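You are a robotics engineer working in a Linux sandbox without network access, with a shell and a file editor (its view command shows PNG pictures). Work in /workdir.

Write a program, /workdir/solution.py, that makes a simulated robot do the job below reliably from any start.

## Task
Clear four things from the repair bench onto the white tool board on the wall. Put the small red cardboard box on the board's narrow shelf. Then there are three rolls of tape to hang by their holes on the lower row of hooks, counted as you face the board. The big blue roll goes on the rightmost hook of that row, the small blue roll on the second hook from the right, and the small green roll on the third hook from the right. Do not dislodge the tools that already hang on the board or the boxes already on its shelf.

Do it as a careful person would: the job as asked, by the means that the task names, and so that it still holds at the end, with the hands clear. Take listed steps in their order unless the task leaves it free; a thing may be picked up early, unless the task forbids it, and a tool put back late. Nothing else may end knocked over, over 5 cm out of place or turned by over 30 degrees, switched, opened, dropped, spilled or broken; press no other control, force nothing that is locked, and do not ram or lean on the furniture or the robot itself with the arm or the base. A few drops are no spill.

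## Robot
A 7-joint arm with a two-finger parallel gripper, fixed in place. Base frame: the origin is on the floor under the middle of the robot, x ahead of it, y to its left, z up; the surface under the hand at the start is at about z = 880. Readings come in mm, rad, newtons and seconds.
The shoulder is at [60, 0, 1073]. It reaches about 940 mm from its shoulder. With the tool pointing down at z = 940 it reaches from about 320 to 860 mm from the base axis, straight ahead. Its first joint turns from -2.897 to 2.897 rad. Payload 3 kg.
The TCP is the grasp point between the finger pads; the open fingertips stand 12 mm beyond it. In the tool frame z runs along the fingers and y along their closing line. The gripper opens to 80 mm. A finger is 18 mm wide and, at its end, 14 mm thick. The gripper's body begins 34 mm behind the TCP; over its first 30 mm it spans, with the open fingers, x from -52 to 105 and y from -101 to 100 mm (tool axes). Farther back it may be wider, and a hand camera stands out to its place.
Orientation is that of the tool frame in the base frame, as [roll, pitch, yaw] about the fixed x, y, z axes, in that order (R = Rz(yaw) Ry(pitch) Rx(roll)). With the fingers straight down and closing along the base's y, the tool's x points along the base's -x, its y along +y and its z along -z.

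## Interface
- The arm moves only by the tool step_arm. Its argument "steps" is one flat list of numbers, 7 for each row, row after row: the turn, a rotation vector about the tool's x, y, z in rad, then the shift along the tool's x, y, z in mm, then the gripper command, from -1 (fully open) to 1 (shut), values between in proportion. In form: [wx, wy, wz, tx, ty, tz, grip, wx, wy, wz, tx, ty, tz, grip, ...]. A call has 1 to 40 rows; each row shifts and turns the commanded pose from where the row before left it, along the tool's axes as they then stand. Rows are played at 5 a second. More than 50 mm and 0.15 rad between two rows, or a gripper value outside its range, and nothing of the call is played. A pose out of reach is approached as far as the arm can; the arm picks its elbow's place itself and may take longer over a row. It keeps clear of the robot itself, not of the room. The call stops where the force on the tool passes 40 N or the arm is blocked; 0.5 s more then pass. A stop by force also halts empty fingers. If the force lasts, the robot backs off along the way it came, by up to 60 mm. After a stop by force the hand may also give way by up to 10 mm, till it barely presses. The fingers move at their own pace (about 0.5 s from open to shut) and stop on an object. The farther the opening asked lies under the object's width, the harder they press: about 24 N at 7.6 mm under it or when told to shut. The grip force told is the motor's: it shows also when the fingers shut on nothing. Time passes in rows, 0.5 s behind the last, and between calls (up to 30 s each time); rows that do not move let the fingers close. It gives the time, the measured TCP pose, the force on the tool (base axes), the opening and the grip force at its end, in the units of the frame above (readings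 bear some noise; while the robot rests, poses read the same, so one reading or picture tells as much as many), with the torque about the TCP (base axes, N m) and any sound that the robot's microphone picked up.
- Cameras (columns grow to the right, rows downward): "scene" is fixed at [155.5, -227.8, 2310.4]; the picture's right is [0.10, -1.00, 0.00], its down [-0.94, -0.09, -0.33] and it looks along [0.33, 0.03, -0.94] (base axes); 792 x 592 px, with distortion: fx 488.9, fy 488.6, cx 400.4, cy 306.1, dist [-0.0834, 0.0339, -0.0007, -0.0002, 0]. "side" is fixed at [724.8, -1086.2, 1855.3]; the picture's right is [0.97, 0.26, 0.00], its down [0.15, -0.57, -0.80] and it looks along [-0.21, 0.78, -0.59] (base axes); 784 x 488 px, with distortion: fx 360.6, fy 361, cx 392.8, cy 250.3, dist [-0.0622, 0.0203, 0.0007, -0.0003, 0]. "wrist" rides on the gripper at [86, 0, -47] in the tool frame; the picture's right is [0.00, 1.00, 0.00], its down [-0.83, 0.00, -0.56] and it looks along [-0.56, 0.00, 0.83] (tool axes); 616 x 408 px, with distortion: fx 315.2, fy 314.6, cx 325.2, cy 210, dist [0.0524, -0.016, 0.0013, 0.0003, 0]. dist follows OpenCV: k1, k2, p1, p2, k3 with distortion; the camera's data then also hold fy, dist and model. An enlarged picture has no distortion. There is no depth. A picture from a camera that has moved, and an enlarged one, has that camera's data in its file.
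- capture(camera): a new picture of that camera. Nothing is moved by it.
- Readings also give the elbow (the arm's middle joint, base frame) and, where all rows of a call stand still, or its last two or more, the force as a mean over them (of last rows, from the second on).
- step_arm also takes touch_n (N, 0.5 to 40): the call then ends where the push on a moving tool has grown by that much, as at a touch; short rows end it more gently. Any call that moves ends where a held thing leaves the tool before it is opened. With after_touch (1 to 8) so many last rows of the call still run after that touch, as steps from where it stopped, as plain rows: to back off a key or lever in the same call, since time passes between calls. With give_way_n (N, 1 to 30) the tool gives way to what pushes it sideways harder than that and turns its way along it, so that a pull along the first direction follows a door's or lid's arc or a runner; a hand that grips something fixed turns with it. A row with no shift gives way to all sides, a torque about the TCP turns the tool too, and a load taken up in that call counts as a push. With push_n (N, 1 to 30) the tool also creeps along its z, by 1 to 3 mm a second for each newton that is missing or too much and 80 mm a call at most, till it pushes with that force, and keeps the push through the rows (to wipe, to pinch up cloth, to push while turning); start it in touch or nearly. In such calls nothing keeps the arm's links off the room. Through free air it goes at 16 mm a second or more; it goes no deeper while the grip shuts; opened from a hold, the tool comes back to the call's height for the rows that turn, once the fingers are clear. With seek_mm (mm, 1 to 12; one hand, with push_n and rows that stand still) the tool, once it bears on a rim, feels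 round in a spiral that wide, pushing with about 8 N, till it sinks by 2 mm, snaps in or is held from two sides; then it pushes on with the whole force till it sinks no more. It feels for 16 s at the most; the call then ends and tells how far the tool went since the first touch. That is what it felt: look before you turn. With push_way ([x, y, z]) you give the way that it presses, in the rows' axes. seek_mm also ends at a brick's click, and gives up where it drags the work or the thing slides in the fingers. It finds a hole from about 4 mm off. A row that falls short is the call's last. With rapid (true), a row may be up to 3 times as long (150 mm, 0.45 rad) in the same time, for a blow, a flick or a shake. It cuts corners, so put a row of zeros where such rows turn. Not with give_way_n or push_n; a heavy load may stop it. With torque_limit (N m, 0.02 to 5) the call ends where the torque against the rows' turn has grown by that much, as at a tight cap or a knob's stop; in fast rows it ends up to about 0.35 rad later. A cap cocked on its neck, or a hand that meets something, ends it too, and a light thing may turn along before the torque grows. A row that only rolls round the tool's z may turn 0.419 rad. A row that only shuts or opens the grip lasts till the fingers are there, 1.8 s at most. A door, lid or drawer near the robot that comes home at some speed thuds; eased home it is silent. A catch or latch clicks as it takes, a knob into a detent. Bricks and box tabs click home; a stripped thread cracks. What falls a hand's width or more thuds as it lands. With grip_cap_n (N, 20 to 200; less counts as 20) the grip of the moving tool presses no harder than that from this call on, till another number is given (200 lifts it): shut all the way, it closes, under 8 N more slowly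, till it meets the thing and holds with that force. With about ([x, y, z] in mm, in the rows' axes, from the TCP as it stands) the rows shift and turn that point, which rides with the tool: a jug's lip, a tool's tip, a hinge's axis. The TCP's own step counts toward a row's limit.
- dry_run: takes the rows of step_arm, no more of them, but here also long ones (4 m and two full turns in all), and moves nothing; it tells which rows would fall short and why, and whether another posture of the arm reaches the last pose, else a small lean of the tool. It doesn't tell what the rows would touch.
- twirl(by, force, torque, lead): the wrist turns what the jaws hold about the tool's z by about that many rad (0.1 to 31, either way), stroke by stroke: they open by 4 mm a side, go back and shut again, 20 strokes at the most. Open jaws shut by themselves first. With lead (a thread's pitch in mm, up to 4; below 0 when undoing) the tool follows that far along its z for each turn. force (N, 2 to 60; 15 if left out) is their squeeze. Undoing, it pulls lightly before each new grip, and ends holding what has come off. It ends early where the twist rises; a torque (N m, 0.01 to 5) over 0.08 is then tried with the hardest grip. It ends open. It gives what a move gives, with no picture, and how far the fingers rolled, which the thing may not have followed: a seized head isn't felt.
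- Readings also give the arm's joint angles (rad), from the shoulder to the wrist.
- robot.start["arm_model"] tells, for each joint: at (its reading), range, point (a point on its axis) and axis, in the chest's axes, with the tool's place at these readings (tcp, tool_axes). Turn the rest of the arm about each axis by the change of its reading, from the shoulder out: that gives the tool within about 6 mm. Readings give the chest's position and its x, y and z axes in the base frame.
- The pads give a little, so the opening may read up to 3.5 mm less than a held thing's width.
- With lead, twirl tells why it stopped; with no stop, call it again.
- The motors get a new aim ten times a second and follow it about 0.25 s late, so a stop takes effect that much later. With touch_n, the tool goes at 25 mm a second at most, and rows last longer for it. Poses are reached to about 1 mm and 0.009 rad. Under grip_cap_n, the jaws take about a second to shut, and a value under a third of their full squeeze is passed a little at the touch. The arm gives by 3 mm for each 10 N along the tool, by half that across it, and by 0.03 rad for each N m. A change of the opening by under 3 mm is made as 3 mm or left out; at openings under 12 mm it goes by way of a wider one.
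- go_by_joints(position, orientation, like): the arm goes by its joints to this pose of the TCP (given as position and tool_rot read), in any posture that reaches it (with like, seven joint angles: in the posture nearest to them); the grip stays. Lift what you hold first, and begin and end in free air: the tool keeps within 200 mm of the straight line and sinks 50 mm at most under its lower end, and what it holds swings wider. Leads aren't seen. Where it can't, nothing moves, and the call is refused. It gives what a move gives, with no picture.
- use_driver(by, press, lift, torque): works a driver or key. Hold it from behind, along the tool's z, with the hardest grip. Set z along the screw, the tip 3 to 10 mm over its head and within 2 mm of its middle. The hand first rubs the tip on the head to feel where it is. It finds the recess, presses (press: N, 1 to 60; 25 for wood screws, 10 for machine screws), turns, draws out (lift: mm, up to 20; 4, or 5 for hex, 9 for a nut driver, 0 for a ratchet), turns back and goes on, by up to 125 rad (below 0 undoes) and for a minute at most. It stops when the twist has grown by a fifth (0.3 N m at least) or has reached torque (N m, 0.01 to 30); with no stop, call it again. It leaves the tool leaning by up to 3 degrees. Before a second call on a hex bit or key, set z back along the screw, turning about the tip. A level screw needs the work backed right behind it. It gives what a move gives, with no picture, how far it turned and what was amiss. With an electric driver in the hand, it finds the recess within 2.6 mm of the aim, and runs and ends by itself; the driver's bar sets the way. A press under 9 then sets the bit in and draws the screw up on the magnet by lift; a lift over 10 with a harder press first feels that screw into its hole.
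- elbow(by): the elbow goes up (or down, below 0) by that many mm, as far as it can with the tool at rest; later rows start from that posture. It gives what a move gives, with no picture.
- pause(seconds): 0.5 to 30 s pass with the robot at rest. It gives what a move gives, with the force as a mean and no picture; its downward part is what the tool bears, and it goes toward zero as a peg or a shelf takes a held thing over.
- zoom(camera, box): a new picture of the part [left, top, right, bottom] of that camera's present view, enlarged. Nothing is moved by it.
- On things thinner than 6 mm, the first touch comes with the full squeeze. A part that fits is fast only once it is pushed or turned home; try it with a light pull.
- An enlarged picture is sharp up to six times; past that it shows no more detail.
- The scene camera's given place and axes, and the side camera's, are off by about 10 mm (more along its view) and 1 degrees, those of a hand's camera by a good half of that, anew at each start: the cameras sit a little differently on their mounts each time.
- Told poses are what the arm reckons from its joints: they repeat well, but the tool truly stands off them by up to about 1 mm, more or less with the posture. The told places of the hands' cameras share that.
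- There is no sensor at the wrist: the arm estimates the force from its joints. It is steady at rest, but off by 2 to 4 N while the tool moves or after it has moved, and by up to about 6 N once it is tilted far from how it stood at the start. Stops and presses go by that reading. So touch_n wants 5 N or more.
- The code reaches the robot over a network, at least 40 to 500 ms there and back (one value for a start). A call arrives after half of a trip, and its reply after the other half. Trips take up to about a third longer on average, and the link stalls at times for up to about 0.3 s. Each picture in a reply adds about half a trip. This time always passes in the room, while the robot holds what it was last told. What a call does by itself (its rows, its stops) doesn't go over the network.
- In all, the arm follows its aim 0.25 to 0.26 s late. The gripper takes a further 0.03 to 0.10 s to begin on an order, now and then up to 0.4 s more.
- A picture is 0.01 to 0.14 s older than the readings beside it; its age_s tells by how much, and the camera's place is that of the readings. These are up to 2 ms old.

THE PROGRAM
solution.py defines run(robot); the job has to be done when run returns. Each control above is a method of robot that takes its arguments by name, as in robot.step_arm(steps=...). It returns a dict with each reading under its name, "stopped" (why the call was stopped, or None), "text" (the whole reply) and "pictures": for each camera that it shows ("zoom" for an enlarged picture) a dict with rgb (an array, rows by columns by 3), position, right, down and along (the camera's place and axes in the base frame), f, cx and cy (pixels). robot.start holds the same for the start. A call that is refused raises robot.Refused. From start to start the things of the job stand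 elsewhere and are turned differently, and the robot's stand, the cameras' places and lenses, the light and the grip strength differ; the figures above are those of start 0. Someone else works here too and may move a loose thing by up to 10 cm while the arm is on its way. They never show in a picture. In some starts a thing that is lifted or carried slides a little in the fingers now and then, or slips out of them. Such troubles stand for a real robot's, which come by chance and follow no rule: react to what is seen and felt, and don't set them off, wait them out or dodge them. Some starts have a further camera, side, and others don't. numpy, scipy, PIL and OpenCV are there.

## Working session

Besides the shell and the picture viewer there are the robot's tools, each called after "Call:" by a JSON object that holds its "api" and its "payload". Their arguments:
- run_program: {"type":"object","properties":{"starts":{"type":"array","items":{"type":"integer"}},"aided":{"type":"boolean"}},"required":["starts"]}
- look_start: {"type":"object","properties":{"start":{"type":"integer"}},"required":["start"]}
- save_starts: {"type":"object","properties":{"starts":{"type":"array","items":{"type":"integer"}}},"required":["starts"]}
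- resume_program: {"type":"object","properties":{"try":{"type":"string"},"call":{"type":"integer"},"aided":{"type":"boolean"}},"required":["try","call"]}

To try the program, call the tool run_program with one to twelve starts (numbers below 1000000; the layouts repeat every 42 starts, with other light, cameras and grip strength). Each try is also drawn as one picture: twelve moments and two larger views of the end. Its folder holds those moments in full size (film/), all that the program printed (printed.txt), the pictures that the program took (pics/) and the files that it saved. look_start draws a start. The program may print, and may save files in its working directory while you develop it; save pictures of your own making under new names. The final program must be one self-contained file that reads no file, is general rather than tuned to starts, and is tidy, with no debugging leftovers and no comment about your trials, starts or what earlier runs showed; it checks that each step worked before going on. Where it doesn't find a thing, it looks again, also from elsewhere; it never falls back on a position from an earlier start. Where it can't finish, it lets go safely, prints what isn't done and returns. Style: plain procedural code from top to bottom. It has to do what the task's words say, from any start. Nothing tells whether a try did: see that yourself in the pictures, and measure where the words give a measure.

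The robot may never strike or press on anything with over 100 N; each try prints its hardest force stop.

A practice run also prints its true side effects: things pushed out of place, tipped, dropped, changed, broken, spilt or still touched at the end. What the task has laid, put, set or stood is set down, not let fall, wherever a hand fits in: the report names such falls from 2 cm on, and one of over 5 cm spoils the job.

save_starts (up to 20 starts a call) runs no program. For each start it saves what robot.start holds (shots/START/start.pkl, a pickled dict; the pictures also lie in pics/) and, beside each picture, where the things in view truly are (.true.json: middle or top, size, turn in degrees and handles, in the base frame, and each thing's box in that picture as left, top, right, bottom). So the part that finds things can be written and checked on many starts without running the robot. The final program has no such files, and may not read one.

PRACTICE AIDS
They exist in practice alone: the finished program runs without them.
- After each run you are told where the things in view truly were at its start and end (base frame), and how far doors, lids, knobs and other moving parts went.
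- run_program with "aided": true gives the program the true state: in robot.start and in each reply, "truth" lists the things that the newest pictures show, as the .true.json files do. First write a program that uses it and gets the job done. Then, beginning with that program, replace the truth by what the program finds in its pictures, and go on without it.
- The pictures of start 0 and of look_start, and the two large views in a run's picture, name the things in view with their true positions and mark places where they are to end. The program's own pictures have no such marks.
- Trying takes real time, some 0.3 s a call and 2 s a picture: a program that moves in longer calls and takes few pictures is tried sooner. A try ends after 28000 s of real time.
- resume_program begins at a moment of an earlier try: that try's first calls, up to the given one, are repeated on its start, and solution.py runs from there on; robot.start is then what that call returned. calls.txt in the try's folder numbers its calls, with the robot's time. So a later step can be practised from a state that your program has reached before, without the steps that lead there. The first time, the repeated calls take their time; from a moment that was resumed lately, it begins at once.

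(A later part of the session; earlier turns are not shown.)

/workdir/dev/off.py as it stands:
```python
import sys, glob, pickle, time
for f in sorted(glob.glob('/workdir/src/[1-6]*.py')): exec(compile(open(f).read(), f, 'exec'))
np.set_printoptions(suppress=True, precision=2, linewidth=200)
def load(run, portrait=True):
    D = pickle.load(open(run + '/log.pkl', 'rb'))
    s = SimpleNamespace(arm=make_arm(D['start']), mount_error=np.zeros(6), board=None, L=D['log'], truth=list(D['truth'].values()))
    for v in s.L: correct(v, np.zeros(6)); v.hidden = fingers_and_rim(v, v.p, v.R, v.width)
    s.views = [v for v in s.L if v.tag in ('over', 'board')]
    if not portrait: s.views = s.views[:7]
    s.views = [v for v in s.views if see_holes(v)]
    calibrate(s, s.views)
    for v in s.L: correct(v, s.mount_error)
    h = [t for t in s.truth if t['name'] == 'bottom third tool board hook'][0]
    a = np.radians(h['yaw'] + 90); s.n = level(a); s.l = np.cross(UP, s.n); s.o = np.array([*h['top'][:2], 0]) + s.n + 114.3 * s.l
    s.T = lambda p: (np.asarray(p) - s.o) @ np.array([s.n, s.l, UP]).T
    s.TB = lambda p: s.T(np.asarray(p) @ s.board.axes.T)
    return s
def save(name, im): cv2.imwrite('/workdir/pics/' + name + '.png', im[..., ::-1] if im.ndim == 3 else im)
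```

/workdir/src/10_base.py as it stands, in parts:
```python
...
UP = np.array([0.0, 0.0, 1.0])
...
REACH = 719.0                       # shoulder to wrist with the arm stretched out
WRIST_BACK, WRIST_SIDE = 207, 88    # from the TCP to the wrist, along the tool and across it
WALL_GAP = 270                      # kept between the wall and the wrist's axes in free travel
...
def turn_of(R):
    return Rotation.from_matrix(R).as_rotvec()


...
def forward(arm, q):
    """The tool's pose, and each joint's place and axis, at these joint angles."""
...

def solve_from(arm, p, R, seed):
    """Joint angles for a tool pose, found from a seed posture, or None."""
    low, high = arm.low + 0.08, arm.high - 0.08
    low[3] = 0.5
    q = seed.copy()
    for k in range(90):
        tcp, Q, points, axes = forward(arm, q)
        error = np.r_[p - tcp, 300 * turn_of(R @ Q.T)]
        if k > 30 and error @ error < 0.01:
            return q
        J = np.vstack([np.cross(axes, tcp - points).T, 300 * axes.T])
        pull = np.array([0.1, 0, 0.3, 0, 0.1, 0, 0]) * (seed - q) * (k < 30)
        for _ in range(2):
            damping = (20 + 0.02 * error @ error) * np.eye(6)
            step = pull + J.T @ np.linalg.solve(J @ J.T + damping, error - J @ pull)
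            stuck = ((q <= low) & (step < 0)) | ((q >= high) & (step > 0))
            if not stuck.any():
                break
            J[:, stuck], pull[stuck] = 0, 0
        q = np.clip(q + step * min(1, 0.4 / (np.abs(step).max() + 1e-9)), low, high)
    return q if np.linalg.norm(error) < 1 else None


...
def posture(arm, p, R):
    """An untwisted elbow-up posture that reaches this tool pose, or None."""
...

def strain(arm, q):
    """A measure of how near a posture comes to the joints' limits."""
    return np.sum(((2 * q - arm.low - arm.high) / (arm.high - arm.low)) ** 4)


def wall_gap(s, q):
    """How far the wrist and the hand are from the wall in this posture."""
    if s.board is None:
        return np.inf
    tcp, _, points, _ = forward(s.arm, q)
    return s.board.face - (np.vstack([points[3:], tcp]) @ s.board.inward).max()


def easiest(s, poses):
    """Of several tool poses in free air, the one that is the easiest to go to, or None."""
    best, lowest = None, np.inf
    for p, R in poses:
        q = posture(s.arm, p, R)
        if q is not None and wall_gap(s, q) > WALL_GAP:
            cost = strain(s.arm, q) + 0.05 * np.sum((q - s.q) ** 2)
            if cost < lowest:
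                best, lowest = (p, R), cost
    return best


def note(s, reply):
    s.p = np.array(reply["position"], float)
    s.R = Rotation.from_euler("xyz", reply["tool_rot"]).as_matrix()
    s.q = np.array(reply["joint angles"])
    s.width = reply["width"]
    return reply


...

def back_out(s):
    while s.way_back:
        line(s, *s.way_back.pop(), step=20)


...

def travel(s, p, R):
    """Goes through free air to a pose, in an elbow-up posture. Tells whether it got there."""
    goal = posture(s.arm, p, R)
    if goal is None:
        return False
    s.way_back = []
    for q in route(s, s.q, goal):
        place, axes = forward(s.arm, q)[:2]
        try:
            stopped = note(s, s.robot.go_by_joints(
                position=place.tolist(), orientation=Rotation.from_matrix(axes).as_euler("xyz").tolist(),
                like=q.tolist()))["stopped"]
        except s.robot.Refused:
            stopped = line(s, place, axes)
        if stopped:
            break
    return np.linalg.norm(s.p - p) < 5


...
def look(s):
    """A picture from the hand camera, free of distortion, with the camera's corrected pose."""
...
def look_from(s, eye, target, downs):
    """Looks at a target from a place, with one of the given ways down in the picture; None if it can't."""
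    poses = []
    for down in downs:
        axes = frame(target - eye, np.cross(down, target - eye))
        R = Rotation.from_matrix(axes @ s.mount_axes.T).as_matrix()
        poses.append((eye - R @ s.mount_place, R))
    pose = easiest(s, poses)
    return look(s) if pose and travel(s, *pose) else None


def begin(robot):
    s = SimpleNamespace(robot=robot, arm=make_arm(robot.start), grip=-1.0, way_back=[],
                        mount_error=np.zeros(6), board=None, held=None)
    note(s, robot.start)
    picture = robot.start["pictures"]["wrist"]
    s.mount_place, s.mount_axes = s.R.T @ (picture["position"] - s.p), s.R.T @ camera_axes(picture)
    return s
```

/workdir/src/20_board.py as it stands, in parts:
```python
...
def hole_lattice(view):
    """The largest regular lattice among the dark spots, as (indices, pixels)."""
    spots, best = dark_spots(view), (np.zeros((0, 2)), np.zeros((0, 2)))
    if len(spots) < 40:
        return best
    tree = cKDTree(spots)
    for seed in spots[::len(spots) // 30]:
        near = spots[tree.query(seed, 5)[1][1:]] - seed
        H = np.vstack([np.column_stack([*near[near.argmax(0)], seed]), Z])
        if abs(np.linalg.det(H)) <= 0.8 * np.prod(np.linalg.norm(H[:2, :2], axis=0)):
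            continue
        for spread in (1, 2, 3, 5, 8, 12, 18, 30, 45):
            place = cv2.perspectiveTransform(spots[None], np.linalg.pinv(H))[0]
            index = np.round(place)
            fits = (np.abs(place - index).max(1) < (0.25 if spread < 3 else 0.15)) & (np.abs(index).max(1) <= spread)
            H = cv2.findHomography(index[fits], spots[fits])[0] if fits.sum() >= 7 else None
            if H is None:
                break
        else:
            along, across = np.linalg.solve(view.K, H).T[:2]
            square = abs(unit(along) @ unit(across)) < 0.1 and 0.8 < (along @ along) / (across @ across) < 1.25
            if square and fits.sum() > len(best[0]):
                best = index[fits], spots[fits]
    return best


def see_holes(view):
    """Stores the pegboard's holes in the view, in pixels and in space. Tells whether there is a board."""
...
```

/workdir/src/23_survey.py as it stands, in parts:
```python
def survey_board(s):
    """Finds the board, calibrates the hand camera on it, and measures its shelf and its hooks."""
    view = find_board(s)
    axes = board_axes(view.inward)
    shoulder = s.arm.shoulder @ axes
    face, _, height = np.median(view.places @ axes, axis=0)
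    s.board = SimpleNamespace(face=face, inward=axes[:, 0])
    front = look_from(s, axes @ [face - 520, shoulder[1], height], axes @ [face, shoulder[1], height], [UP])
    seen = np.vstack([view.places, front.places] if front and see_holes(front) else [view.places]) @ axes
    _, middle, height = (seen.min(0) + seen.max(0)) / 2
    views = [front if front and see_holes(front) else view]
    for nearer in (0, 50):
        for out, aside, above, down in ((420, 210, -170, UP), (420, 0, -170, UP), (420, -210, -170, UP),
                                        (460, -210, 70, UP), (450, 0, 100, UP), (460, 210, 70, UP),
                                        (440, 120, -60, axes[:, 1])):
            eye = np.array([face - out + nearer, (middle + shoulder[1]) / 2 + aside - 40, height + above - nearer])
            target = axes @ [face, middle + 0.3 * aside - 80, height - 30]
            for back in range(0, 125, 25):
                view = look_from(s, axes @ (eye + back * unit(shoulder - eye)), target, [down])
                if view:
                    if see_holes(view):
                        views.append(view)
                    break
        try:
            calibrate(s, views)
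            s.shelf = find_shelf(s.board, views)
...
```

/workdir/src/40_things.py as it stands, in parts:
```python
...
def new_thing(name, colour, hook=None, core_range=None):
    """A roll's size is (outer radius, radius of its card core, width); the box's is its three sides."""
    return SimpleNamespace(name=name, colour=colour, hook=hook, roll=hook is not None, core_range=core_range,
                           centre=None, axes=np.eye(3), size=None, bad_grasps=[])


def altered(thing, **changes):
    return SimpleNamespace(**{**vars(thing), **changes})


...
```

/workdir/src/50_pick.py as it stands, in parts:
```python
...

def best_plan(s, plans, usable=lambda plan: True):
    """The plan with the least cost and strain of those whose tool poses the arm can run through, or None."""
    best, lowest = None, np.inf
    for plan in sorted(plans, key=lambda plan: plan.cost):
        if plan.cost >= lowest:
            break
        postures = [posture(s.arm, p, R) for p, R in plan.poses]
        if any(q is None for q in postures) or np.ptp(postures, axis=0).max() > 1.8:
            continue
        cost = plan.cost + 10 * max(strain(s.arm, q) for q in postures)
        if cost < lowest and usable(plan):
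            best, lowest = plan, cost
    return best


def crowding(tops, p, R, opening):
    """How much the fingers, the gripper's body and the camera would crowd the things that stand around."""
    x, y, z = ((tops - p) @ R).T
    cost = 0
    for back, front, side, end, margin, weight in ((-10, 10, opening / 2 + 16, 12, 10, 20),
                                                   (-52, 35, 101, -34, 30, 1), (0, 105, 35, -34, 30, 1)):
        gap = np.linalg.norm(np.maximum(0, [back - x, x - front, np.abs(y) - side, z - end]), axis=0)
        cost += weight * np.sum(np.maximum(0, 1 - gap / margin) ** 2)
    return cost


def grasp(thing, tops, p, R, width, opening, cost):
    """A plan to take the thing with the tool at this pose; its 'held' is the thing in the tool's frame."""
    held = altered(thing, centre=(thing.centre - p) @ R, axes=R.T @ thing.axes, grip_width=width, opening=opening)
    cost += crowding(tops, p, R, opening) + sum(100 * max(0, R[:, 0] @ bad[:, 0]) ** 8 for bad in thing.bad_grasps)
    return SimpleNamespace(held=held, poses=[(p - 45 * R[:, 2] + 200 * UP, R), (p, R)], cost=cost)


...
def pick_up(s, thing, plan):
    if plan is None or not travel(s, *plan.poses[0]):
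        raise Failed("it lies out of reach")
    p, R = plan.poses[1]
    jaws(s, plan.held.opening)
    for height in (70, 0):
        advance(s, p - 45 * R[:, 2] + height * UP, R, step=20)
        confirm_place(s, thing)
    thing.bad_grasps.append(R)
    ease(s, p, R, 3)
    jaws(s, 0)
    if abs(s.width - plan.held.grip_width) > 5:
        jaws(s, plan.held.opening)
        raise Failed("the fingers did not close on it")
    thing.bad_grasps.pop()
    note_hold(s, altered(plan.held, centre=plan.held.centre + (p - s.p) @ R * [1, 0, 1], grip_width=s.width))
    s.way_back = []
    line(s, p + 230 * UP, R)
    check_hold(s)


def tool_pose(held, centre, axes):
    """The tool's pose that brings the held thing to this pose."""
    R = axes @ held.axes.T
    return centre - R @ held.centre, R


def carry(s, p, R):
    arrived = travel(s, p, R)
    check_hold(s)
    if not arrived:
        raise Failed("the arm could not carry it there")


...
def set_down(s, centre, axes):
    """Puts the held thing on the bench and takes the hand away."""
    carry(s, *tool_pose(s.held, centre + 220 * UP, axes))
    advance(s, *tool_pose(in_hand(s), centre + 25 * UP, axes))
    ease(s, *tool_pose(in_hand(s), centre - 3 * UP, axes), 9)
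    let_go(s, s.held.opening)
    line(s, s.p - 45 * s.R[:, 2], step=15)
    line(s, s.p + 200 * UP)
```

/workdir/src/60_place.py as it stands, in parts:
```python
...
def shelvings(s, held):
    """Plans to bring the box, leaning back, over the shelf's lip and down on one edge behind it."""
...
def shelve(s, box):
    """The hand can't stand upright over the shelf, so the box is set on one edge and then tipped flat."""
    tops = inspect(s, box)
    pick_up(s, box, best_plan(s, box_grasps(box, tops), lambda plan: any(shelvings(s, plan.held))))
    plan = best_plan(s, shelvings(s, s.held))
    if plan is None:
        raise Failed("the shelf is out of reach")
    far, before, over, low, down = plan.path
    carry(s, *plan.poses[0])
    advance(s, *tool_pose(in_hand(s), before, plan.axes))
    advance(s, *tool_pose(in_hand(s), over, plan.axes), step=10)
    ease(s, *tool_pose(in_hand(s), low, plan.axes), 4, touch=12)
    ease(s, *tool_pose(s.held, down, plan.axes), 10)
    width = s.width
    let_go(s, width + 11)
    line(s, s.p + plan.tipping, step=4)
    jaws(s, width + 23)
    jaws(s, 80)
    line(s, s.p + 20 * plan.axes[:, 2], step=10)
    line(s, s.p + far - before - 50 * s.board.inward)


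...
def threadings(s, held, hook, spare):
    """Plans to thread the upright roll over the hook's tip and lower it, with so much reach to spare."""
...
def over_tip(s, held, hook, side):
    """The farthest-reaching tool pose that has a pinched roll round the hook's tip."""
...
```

```bash
cd /workdir; cp -r src dev/src_v1; python - <<'E'
import re
def sub(f,a,b,n=1):
    t=open(f).read(); assert t.count(a)>=1,(f,a); assert n==0 or t.count(a)==n,(f,a,t.count(a)); open(f,'w').write(t.replace(a,b))
f='src/10_base.py'
t=open(f).read()
i=t.index('def solve_from'); j=t.index('def strain')
t=t[:i]+'''def linearised(arm, q, p, R):
    """How the tool moves with each joint in this posture, and how far it is from a pose."""
    tcp, Q, points, axes = forward(arm, q)
    return np.vstack([np.cross(axes, tcp - points).T, 300 * axes.T]), np.r_[p - tcp, 300 * turn_of(R @ Q.T)]


def solve_from(arm, p, R, seed):
    """Joint angles for a tool pose, found from a seed posture, or None."""
    low, high = arm.low + 0.08, arm.high - 0.08
    low[3] = 0.5
    q = seed.copy()
    for k in range(90):
        J, error = linearised(arm, q, p, R)
        if k > 30 and error @ error < 0.01:
            return q
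        pull = np.array([0.1, 0, 0.3, 0, 0.1, 0, 0]) * (seed - q) * (k < 30)
        for _ in range(2):
            damping = (20 + 0.02 * error @ error) * np.eye(6)
            step = pull + J.T @ np.linalg.solve(J @ J.T + damping, error - J @ pull)
            stuck = ((q <= low) & (step < 0)) | ((q >= high) & (step > 0))
            if not stuck.any():
                break
            J[:, stuck], pull[stuck] = 0, 0
        q = np.clip(q + step * min(1, 0.4 / (np.abs(step).max() + 1e-9)), low, high)
    return q if np.linalg.norm(error) < 1 else None


def stretch(arm, p, R):
    """How far from the shoulder the wrist has to be, at least, for this tool pose."""
    away = (p - arm.shoulder) @ R
    return np.hypot(away[2] - WRIST_BACK, np.hypot(away[0], away[1]) - WRIST_SIDE)


def postures(arm, p, R):
    """Untwisted elbow-up postures that reach this tool pose."""
    if stretch(arm, p, R) > REACH:
        return
    toward = p - WRIST_BACK * R[:, 2] - arm.shoulder
    seed = np.array([np.arctan2(toward[1], toward[0]), 0, 0, 1.5, 0, 1.5, 0])
    twist = Rotation.from_matrix(forward(arm, seed)[1].T @ R).as_quat()
    middle = (arm.low[6] + arm.high[6]) / 2
    for wrist_roll in (0, 1.3, -1.3):
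        seed[4] = wrist_roll
        seed[6] = (2 * np.arctan2(twist[2], twist[3]) - wrist_roll - middle + np.pi) % (2 * np.pi) + middle - np.pi
        q = solve_from(arm, p, R, seed)
        if q is not None and abs(q[2]) < 1.0 and abs(q[4]) < 2.4:
            yield q


def follow(arm, q, poses):
    """The postures that the arm passes on straight ways through these poses, or None where it would fall short."""
    way = [q]
    for (start, _), (end, R) in zip(poses, poses[1:]):
        for p in np.linspace(start, end, int(np.linalg.norm(end - start) / 4) + 4):
            J, error = linearised(arm, way[-1], p, R)
            way.append(way[-1] + J.T @ np.linalg.solve(J @ J.T + 20 * np.eye(6), error))
    short = np.linalg.norm(linearised(arm, way[-1], *poses[-1])[1]) > 3
    return None if short or (way < arm.low + 0.07).any() or (way > arm.high - 0.07).any() else np.array(way)


'''+t[j:]
i=t.index('def strain'); j=t.index('def wall_gap')
t=t[:i]+'''def strain(arm, q):
    """A measure of how near a posture, or each of several, comes to the joints' limits."""
    return np.sum(((2 * q - arm.low - arm.high) / (arm.high - arm.low)) ** 4, axis=-1)


'''+t[j:]
i=t.index('def easiest'); j=t.index('def note(')
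t=t[:i]+'''def easiest(s, poses):
    """Of the postures for several tool poses in free air, the one that is the easiest to go to, or None."""
    choices = [q for p, R in poses for q in postures(s.arm, p, R) if wall_gap(s, q) > WALL_GAP]
    return min(choices, key=lambda q: strain(s.arm, q) + 0.05 * np.sum((q - s.q) ** 2), default=None)


'''+t[j:]
open(f,'w').write(t)
sub(f,'''def travel(s, p, R):
    """Goes through free air to a pose, in an elbow-up posture. Tells whether it got there."""
    goal = posture(s.arm, p, R)
    if goal is None:''','''def travel(s, goal):
    """Goes through free air to a posture. Tells whether the tool got there."""
    if goal is None:''')
sub(f,'''    return np.linalg.norm(s.p - p) < 5
''','''    return np.linalg.norm(s.p - forward(s.arm, goal)[0]) < 5
''')
sub(f,'''    pose = easiest(s, poses)
    return look(s) if pose and travel(s, *pose) else None
''','''    return look(s) if travel(s, easiest(s, poses)) else None
''')
sub(f,'''mount_error=np.zeros(6), board=None, held=None)''','''mount_error=np.zeros(6), board=None, held=None, plan=None, failed_plans=[])''')

f='src/20_board.py'
sub(f,'''            if square and fits.sum() > len(best[0]):
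                best = index[fits], spots[fits]''','''            fits &= cKDTree(index[fits]).query_ball_point(index, 1.5, return_length=True) >= 4
            if square and fits.sum() > len(best[0]):
                best = index[fits], spots[fits]''')

f='src/23_survey.py'
t=open(f).read()
i=t.index('    seen = np.vstack'); j=t.index('            for back in')
t=t[:i]+'''    if not (front and see_holes(front)):
        front = view
    _, right_end, bottom = (front.places @ axes).min(0)
    height = (bottom + front.places[:, 2].max()) / 2
    for from_end, nearer in ((310, 0), (380, 40), (240, -40)):
        views, middle = [front], right_end + from_end
        for out, aside, above, down in ((420, 210, -170, UP), (420, 0, -170, UP), (420, -210, -170, UP),
                                        (460, -210, 70, UP), (450, 0, 100, UP), (460, 210, 70, UP),
                                        (440, 120, -60, axes[:, 1])):
            eye = np.array([face - out + nearer, (middle + shoulder[1]) / 2 + aside, height + above - nearer])
            target = axes @ [face, middle + 0.15 * aside, height - 30]
'''+t[j:]
open(f,'w').write(t)

f='src/40_things.py'
sub(f,'size=None, bad_grasps=[])','size=None)')

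f='src/50_pick.py'
t=open(f).read()
i=t.index('def best_plan'); j=t.index('def crowding')
t=t[:i]+'''def best_plan(s, plans, usable=lambda plan: True):
    """The plan whose poses the arm runs through at the least cost, or None. Plans like failed ones cost more."""
    s.plan, lowest = None, np.inf
    for plan in sorted(plans, key=lambda plan: plan.cost):
        if plan.cost >= lowest:
            break
        if max(stretch(s.arm, p, R) for p, R in plan.poses) > REACH or not usable(plan):
            continue
        for q in postures(s.arm, *plan.poses[0]):
            way = follow(s.arm, q, plan.poses)
            if way is None or np.ptp(way, axis=0).max() > 1.8:
                continue
            cost = plan.cost + 10 * strain(s.arm, way).max() + 2 * np.sum(np.ptp(way, axis=0) ** 2)
            cost += sum(30 * np.exp(-3 * np.sum((q - failed.start) ** 2)) for failed in s.failed_plans)
            if cost < lowest:
                s.plan, lowest = altered(plan, start=q), cost
    return s.plan


'''+t[j:]
open(f,'w').write(t)
sub(f,'''    cost += crowding(tops, p, R, opening) + sum(100 * max(0, R[:, 0] @ bad[:, 0]) ** 8 for bad in thing.bad_grasps)
''','''    cost += crowding(tops, p, R, opening)
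''')
sub(f,'not travel(s, *plan.poses[0])','not travel(s, plan.start)')
sub(f,'    thing.bad_grasps.append(R)\n','')
sub(f,'    thing.bad_grasps.pop()\n','')
sub(f,'''def carry(s, p, R):
    arrived = travel(s, p, R)''','''def carry(s, goal):
    arrived = travel(s, goal)''')
sub(f,'carry(s, *tool_pose(s.held, centre + 220 * UP, axes))','carry(s, easiest(s, [tool_pose(s.held, centre + 220 * UP, axes)]))')
f='src/60_place.py'
sub(f,'carry(s, *plan.poses[0])','carry(s, plan.start)',3)
f='src/70_run.py'
sub(f,'''    back_out(s)
    if s.held''','''    if s.plan:
        s.failed_plans.append(s.plan)
    back_out(s)
    if s.held''')
E
cat > dev/t15.py <<'E'
exec(open('/workdir/dev/off.py').read())
for run in sorted(glob.glob('runs/016*')):
    D=pickle.load(open(run+'/log.pkl','rb')); L=D['log']; s=SimpleNamespace(**D['s']); s.failed_plans=[]
    if not hasattr(s,'hooks'): continue
    seen=set()
    for v in L:
        if v.tag!='hand ref': continue
        h=v.before; key=(h.name,round(h.centre[1]/20),round(h.centre[2]/20))
        if key in seen: continue
        seen.add(key); t=time.time()
        if not h.roll: plans=list(shelvings(s,h))
        elif h.centre[2]>25:
            plans=[over_tip(s,h,s.hooks[h.hook],sd) for sd in (1,-1)]
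            for plan in plans:
                plan.cost=0; plan.poses=[(plan.p - 150 * s.board.inward + 60 * UP, plan.R), (plan.p - 20 * plan.ahead, plan.R)]
        else: plans=list(threadings(s,h,s.hooks[h.hook],3))
        p=best_plan(s,plans)
        if p is None: print(run[-7:],h.name,h.centre.round(),len(plans),'NONE'); continue
        w=follow(s.arm,p.start,p.poses)
        print(run[-7:],h.name[4:14],h.centre.round(),len(plans),'c %.1f min %.1f'%(p.cost,min(x.cost for x in plans)),w[0].round(1),w[-1].round(1),'st %.0f'%max(stretch(s.arm,*x) for x in p.poses),'%.1fs'%(time.time()-t))
E
python dev/t15.py
```

```text
start11 red box [ 0.  0. 20.] 4 c 430.0 min 430.0 [ 1.  -0.2  0.   1.8 -0.2  0.8 -1.3] [ 0.9  0.6 -0.   0.8 -0.1  1.  -1.4] st 709 0.1s
start11 big blue r [ -0. -47.   7.] 72 c -8.8 min -12.0 [ 0.7 -0.2 -0.2  2.1 -0.2 -0.3 -1.7] [ 0.7  0.5 -0.1  1.2 -0.3 -0.1 -1.5] st 676 2.2s
start11 small blue [-0.  0.  7.] 144 c 4.7 min 4.7 [ 0.9 -0.2  0.   1.8 -1.4  0.2  0. ] [ 0.9  0.7  0.2  0.7 -0.9  0.3 -0.6] st 714 5.2s
start13 red box [ 0.  0. 21.] 6 c 400.0 min 400.0 [ 0.8 -0.4 -0.   1.9  0.   0.9 -1.6] [ 0.8  0.3  0.   1.2  0.   1.  -1.6] st 675 0.1s
start13 big blue r [-1. 47.  6.] 72 c -12.0 min -12.0 [ 0.4 -0.3 -0.   1.9  1.6  0.4 -0.9] [ 0.5  0.4  0.   1.2  1.5  0.2 -0.7] st 666 0.6s
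start13 small blue [0. 0. 7.] 216 c -12.0 min -12.0 [ 0.8 -0.4 -0.1  2.  -1.2 -0.  -0.9] [ 0.8  0.3 -0.1  1.3 -0.8 -0.  -1.3] st 663 2.9s
start13 small gree [2. 0. 8.] 148 c -4.2 min -4.5 [ 0.7 -0.2  0.4  1.9 -0.5 -0.1 -1. ] [ 0.7  0.7  0.8  0.9 -1.   0.2 -1. ] st 705 2.7s
start17 red box [12.  0. 22.] 4 c 430.0 min 430.0 [ 0.8 -0.3 -0.   1.8  0.   0.8 -1.6] [ 0.8  0.5  0.   0.9  0.   1.  -1.6] st 704 0.1s
start17 big blue r [ 0. 47.  6.] 72 c -10.7 min -10.7 [ 0.5 -0.2 -0.   1.8  1.7  0.3  0.1] [ 0.6  0.5 -0.   1.   1.3  0.2  0.5] st 692 0.7s
start17 small blue [0. 0. 8.] 216 c -3.6 min -3.6 [ 0.8 -0.2 -0.1  1.8 -1.2 -0.  -1.4] [ 0.7  0.6  0.1  0.9 -0.6  0.1 -2.1] st 706 5.8s
start17 the small green roll [-0.  0.  8.] 0 NONE
start17 small gree [ 0.  0. 32.] 2 c 0.0 min 0.0 [ 1.2  0.   0.   1.4  2.3  0.4 -0.9] [ 1.1  0.4 -0.   1.   2.3  0.5 -0.9] st 677 0.1s
start18 red box [-1.  0. 20.] 6 c 400.0 min 400.0 [-0.  -0.4 -0.   2.   0.   0.9 -1.6] [-0.   0.2  0.   1.3  0.   0.9 -1.6] st 662 0.1s
start18 big blue r [ 0. 47.  7.] 90 c -12.0 min -12.0 [-0.3 -0.4 -0.1  1.9  1.6  0.4 -1.1] [-0.3  0.3  0.   1.2  1.5  0.3 -1. ] st 659 0.7s
start18 small blue [-0.  0.  7.] 216 c -12.0 min -12.0 [ 0.1 -0.4 -0.1  2.  -1.2 -0.  -0.8] [ 0.1  0.3 -0.1  1.3 -0.9 -0.  -1.1] st 650 2.4s
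start18 small gree [-1.  0.  8.] 214 c -9.5 min -9.7 [ 0.5 -0.3  0.   1.8 -1.9  0.6 -1.3] [ 0.4  0.5 -0.1  0.9 -1.7  0.3 -1.4] st 694 1.5s
_start3 red box [ 1.  0. 21.] 6 c 400.0 min 400.0 [ 0.9 -0.4  0.   1.9 -0.1  0.9 -1.5] [ 0.9  0.3 -0.   1.2 -0.   1.  -1.5] st 676 0.1s
_start3 big blue r [ 0. 47.  6.] 72 c -12.0 min -12.0 [ 0.6 -0.4 -0.   1.9  1.6  0.2 -0.9] [ 0.6  0.3  0.   1.2  1.5  0.2 -0.7] st 652 0.8s
_start3 small blue [0. 0. 7.] 216 c -12.0 min -12.0 [ 0.9 -0.4 -0.1  1.9 -1.4  0.1 -0.8] [ 0.9  0.3 -0.1  1.2 -1.   0.1 -1.2] st 670 2.3s
_start3 small gree [-3.  0. 11.] 83 c 4.8 min 4.5 [ 1.4 -0.1  0.   1.7 -1.9  0.7 -1.4] [ 1.2  0.7 -0.   0.7 -1.6  0.4 -1.7] st 715 2.4s
_start7 red box [12. -0. 21.] 4 c 430.0 min 430.0 [ 0.8 -0.2  0.1  1.8 -0.1  0.8 -1.3] [ 0.9  0.6  0.1  0.8 -0.2  1.  -1.4] st 710 0.1s
_start7 big blue r [ 0. 47.  5.] 90 c -12.0 min -12.0 [ 0.6 -0.2  0.   1.8  1.7  0.1 -1. ] [ 0.7  0.5 -0.   1.   1.2  0.1 -0.4] st 688 1.5s
_start7 small blue [-1.  0.  7.] 144 c 4.5 min 4.4 [ 0.9 -0.2  0.   1.8 -1.4  0.2  0.4] [ 0.9  0.7  0.2  0.7 -0.9  0.3 -0.2] st 714 5.2s
_start7 the small green roll [-1.  0.  7.] 0 NONE
_start7 small gree [-19.   0.  33.] 2 c 0.0 min 0.0 [ 1.3  0.1  0.1  1.3  2.1  0.4 -0.8] [ 1.2  0.6  0.   0.8  2.   0.5 -0.7] st 698 0.1s
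_start9 red box [12.  0. 21.] 6 c 400.0 min 400.0 [ 0.  -0.4  0.   2.  -0.   0.9 -1.5] [ 0.   0.2 -0.   1.3 -0.   0.9 -1.6] st 659 0.1s
_start9 big blue r [ 1. 47.  6.] 90 c -12.0 min -12.0 [-0.3 -0.4 -0.1  1.9  1.6  0.4 -1. ] [-0.3  0.3  0.   1.3  1.5  0.3 -1. ] st 654 0.7s
_start9 small blue [-0.  0.  7.] 216 c -12.0 min -12.0 [ 0.1 -0.5 -0.1  2.  -1.2  0.  -1.2] [ 0.1  0.2 -0.1  1.3 -0.9 -0.  -1.4] st 648 2.3s
_start9 small gree [-1.  0.  8.] 214 c -9.7 min -10.5 [ 0.6 -0.3  0.   1.8 -1.9  0.7 -1. ] [ 0.4  0.5 -0.1  1.  -1.7  0.4 -1.2] st 694 1.5s
```

```bash
cd /workdir; tail -22 runs/016_start7/printed.txt; tail -14 runs/016_start17/printed.txt; tail -30 runs/016_start7/calls.txt; python - <<'E'
import pickle
D=pickle.load(open('/workdir/runs/016_start7/log.pkl','rb'))
seen=set()
for v in D['log']:
    for t in v.truth:
        if ('tape' in t['name'] or 'hook' in t['name'] or 'fret' in t['name']) and t['name'] not in seen:
            seen.add(t['name']); print(t)
E
```

```text
the big blue roll [544.3  -7.2 892.9] [55.5 41.2 23.7] bench 881.0 tops 2195
   grasp cost 0 [ 0. 47.  6.] pitch 0
   in hand 36  [-0.3  0.   0.1] 0.4 [ 0.1 46.9  3.7] err [ 0.2  0.8 -2.6]
   let go at [ 707.2  512.  1469.8] w 18.6 stretch 679 [ 1.   0.6 -0.5  1.   1.4  0.2 -0.4]
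the small blue roll [374.8 105.8 889.6] [30.4 20.4 19.2] bench 880.0 tops 1431
   grasp cost 0 [0. 0. 7.] pitch 0
   let go at [ 532.3  696.6 1486.8] w 59.5 stretch 710 [ 0.8  0.7  0.2  0.7 -1.   0.3 -0.2]
the small green roll [297.  183.6 889.8] [30.3 20.4 18.5] bench 880.5 tops 1143
   grasp cost 24 [-2.  0.  8.] pitch 12
   in hand 63  [-1.9  0.   9.4] 1.2 [-2.9  0.  16.7] err [-0.1 -0.5  0.7]
   line off [0.4 0.2 3.7] [-0.2  0.1 -0.   2.4 -0.1  0.8 -0.2] stopped in row 7: the force on the tool changed by as much as was aske
   let go at [ 504.7 -103.4  890.4] w 59.2 stretch 411 [-0.2  0.1 -0.   2.4 -0.1  0.8 -0.2]
the small green roll [ 505.4 -103.6  889.4] [30.3 20.5 19.7] bench 879.5 tops 1304
   grasp cost 100 [-18.   0.  33.] pitch 90
  go [ 437. -146. 1090.] [-0.8 -0.2 -0.1  2.7  1.5  1.6 -0.9] [-0.9 -0.2 -0.   2.7  1.5  1.7 -0.9] gap 684 low 990 
   in hand 73  [12.   0.   7.4] 29.2 [-6.5  0.  40.6] err [-1.   0.8  4.8]
   in hand 74  [-3.8  0.   2.7] 8.9 [-10.3   0.   43.3] err [-3.9 -0.8  8. ]
   in hand 75  [ 3.   0.  -4.1] -2.4 [-7.3  0.  39.1] err [-1.1  1.   3.5]
   in hand 76  [ 1.9  0.  -0.7] -8.2 [-5.4  0.  38.4] err [0.3 0.7 2.5]
   let go at [ 350.5  832.3 1505.2] w 18.2 stretch 719 [ 1.   1.1  1.4  0.4  0.2  0.2 -0.1]
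All four things are on the tool board.
real 810 s
the small green roll [368.7 113.  889.9] [30.1 20.5 18.5] bench 880.5999999999999 tops 1094
   grasp cost 0 [0. 0. 8.] pitch 0
   line off [ 0.6 -0.3  3.8] [-0.2  0.  -0.   2.5  0.   0.6 -1.1] stopped in row 7: the force on the tool changed by as much as was aske
   let go at [ 506.4 -101.9  890.7] w 61.1 stretch 370 [-0.2  0.  -0.   2.5  0.   0.6 -1.1]
the small green roll [ 507.9 -101.2  889.4] [30.2 20.6 19.6] bench 879.5999999999999 tops 776
   grasp cost 0 [ 0.  0. 32.] pitch 90
  go [ 453. -156. 1090.] [-0.8 -0.2 -0.1  2.6  1.5  1.6 -0.9] [-0.9 -0.2 -0.   2.6  1.5  1.6 -0.9] gap 681 low 989 
   in hand 73  [ 3.1  0.  -3.9] 2.2 [ 3.4  0.  28.3] err [ 2.6  0.6 -4. ]
   in hand 74  [-2.6  0.   4.8] -20.9 [ 0.8  0.  33.1] err [0.2 0.5 1.1]
   in hand 75  [ 0.4  0.  -0.3] 20.8 [ 1.2  0.  32.8] err [-0.   0.   0.6]
   in hand 76  [-0.5  0.  -0.2] -20.6 [ 0.7  0.  32.7] err [-0.7  0.7  0.4]
   let go at [ 423.7  765.3 1506.6] w 18.5 stretch 697 [ 1.1  0.6  0.   0.8  2.1  0.4 -0.8]
All four things are on the tool board.
real 792 s
183 277.2 s step_arm
184 277.3 s capture
185 280.1 s step_arm
186 281.7 s step_arm
187 281.8 s capture
188 284.4 s step_arm
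189 287.8 s go_by_joints
190 289.7 s go_by_joints
191 289.8 s capture
192 291.7 s step_arm
193 291.8 s capture
194 296.2 s step_arm
195 296.4 s capture
196 298.0 s step_arm
197 298.1 s capture
198 300.9 s step_arm
199 303.4 s step_arm
200 305.0 s step_arm
201 306.9 s step_arm
202 308.9 s step_arm
203 312.9 s go_by_joints
204 313.0 s capture
205 315.4 s go_by_joints
206 315.6 s capture
207 317.0 s go_by_joints
208 317.2 s capture
209 318.7 s go_by_joints
210 318.8 s capture
211 320.6 s go_by_joints
212 320.7 s capture
{'name': 'fret wire box', 'centre': [377.0, 221.0, 900.0], 'size': [90.0, 40.0, 40.0], 'yaw': 16.0, 'tilt': 0, 'foot_top_z': [880.0, 920.0]}
{'name': 'insulating tape', 'centre': [297.0, 184.0, 889.0], 'size': [62.0, 62.0, 19.0], 'yaw': 135.0, 'tilt': 0, 'foot_top_z': [880.0, 899.0]}
{'name': 'bottom second tool board hook', 'top': [376.0, 863.0, 1503.0], 'size': [6.0, 38.0], 'yaw': -45.0}
{'name': 'bottom third tool board hook', 'top': [537.0, 701.0, 1503.0], 'size': [6.0, 38.0], 'yaw': -45.0}
{'name': 'masking tape', 'centre': [544.0, -7.0, 892.0], 'size': [112.0, 112.0, 25.0], 'yaw': 135.0, 'tilt': 0, 'foot_top_z': [880.0, 905.0]}
{'name': 'bottom right tool board hook', 'top': [712.0, 517.0, 1503.0], 'size': [6.0, 42.0], 'yaw': -45.0}
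```

```bash
cd /workdir; tail -12 runs/015_start7/printed.txt; tail -12 runs/015_start14/printed.txt; python - <<'E'
exec(open('/workdir/dev/off.py').read())
for run in ('016_start7','016_start17'):
  D=pickle.load(open('/workdir/runs/'+run+'/log.pkl','rb'))
  for i,v in enumerate(D['log']):
    if v.tag.startswith('hand') or v.tag=='confirm':
        for t in v.truth:
            if 'tape' in t['name'] and np.linalg.norm(t['centre']-v.p)<70: print(i,v.tag,((t['centre']-v.p)@v.R).round(1),t['tilt'],'w',v.width, 'grav',(-v.R[2]).round(2))
E
python dev/hand.py runs/016_start7 70,71,72,73,74,75,76,77 3
```

```text
the small green roll [281.9 175.7 889.8] [30.5 20.5 17.5] bench 881.0 tops 1682
   grasp cost 297 [-2.  0.  8.] pitch 12
   line off [ 5.   2.3 19.4] [ 0.6 -0.4  0.   2.9  0.1  0.8  0.3] stopped in row 8: the force on the tool changed by as much as was aske
   line off [ 3.9  1.8 19. ] [ 0.6 -0.4  0.   2.9  0.1  0.8  0.3] stopped in row 3: the force on the tool changed by as much as was aske
Trouble with the small green roll: something was in the way.
the small green roll [281.9 175.7 889.7] [30.4 20.5 17.5] bench 881.0 tops 1667
   grasp cost 276 [-2.  0.  8.] pitch 12
   line off [ 4.7  1.3 19.5] [ 0.6 -0.4  0.   2.9  0.1  0.8  0.3] stopped in row 8: the force on the tool changed by as much as was aske
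   line off [ 4.2  1.1 19.2] [ 0.6 -0.4  0.   2.9  0.1  0.8  0.3] stopped in row 3: the force on the tool changed by as much as was aske
Trouble with the small green roll: something was in the way.
Not done: the red box, the big blue roll, the small green roll.
real 2059 s
the small green roll [367.4 113.5 890.2] [30.2 20.5 18.5] bench 880.9000000000001 tops 1508
   grasp cost 0 [0. 0. 8.] pitch 0
   in hand 106 [ 2.2 -0.3 -0.1] [0.1 1.7 0. ] [ 2.1 -0.3  6.7]
   line off [0.7 0.4 3.2] [-0.2  0.  -0.   2.6  0.   0.5 -0.8] stopped in row 7: the force on the tool changed by as much as was aske
   let go at [ 504.9 -103.4  890.3] stretch 367 [-0.2  0.  -0.   2.6  0.   0.5 -0.8]
the small green roll [ 506.2 -102.6  889.4] [30.4 20.6 19.9] bench 879.4000000000001 tops 959
   grasp cost 0 [ 0.  0. 32.] pitch 90
  go [ 451. -157. 1090.] [-0.8 -0.2 -0.1  2.6  1.5  1.6 -0.9] [-0.9 -0.2 -0.   2.6  1.5  1.6 -0.9] gap 685 low 989 
   in hand 115 [-0.8 -0.4  2.1] [  0.9 -25.1  -0.3] [-0.3 -0.4 33.8]
   let go at [ 423.4  766.5 1506. ] stretch 696 [ 1.1  0.5  0.   0.8  2.1  0.5 -0.8]
Not done: the red box.
real 1223 s
33 hand ref [ 0.4 46.3  5.4] 0 w 18.6 grav [-0.01 -0.    1.  ]
34 hand big blue roll [ 0.5 46.2  6.1] 90 w 18.6 grav [ 0.74 -0.67  0.  ]
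35 hand big blue roll [-0.1 46.2  6. ] 89 w 18.6 grav [ 0.74 -0.67  0.01]
36 hand big blue roll [-0.1 46.   6.3] 89 w 18.6 grav [ 0.74 -0.67  0.02]
44 confirm [-0.2 -0.9 53.5] 0 w 79.7 grav [-0. -0.  1.]
45 hand ref [-0.6  0.6  6.7] 0 w 59.2 grav [-0.  0.  1.]
46 hand small blue roll [-0.2 -0.3  7.1] 90 w 59.5 grav [0.52 0.85 0.  ]
47 hand small blue roll [-1.1  0.1  7.4] 90 w 59.5 grav [ 0.53  0.85 -0.  ]
48 hand small blue roll [-0.6  0.5  7.4] 90 w 59.5 grav [0.53 0.85 0.01]
61 confirm [-1.7 -0.5 53.2] 0 w 80.0 grav [-0.21 -0.    0.98]
62 hand ref [-1.3 -0.6  7. ] 0 w 59.5 grav [-0.21  0.    0.98]
63 hand small green roll [-2.8  0.5 16. ] 0 w 59.2 grav [-0.21  0.    0.98]
64 hand small green roll [-2.6  0.4 16.5] 2 w 59.2 grav [-0.18 -0.    0.98]
72 hand ref [-18.7  -0.8  34. ] 1 w 18.2 grav [ 0. -1. -0.]
73 hand small green roll [-5.5 -0.8 35.8] 28 w 18.2 grav [ 0.32 -0.88 -0.35]
74 hand small green roll [-6.3  0.8 35.2] 28 w 18.2 grav [ 0.29 -0.88 -0.37]
75 hand small green roll [-6.2 -1.  35.6] 28 w 18.2 grav [ 0.3  -0.88 -0.36]
76 hand small green roll [-5.8 -0.7 35.9] 28 w 18.2 grav [ 0.3  -0.88 -0.37]
33 hand ref [ 0.1 47.   5.7] 0 w 18.5 grav [ 0. -0.  1.]
34 hand big blue roll [ 0.5 46.9  5.7] 90 w 18.5 grav [-0.25 -0.97  0.  ]
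35 hand big blue roll [-0.  47.4  5.5] 90 w 18.5 grav [-0.25 -0.97 -0.  ]
36 hand big blue roll [ 0.1 46.5  6.8] 90 w 18.5 grav [-0.25 -0.97 -0.01]
44 confirm [-0.2  2.1 52.4] 0 w 79.5 grav [0. 0. 1.]
45 hand ref [ 0.4 -0.1  7.9] 0 w 59.4 grav [-0.  0.  1.]
46 hand small blue roll [-0.1  0.4 17.1] 90 w 58.7 grav [-0.  1. -0.]
47 hand small blue roll [ 0.4  0.4 17.2] 90 w 58.7 grav [-0.  1.  0.]
48 hand small blue roll [-0.6 -0.5 17.2] 90 w 58.7 grav [-0.    1.   -0.01]
61 confirm [-0.3  1.  53.3] 0 w 79.9 grav [0. 0. 1.]
62 hand ref [-0.1  0.2  8.4] 0 w 61.1 grav [0. 0. 1.]
63 hand small green roll [-1.   0.3  8. ] 0 w 61.1 grav [-0. -0.  1.]
64 hand small green roll [-1.5  0.2  7.5] 0 w 61.1 grav [0.01 0.   1.  ]
72 hand ref [ 1.  -0.7 31.7] 1 w 18.5 grav [ 0.01 -1.   -0.01]
73 hand small green roll [ 0.8 -0.6 32.3] 28 w 18.5 grav [ 0.27 -0.88 -0.4 ]
74 hand small green roll [ 0.6 -0.5 32. ] 27 w 18.5 grav [ 0.26 -0.88 -0.4 ]
75 hand small green roll [ 1.2 -0.  32.2] 28 w 18.5 grav [ 0.26 -0.88 -0.4 ]
76 hand small green roll [ 1.4 -0.7 32.3] 28 w 18.5 grav [ 0.26 -0.88 -0.4 ]
[70, 71, 72, 73, 74, 75, 76, 77]
```

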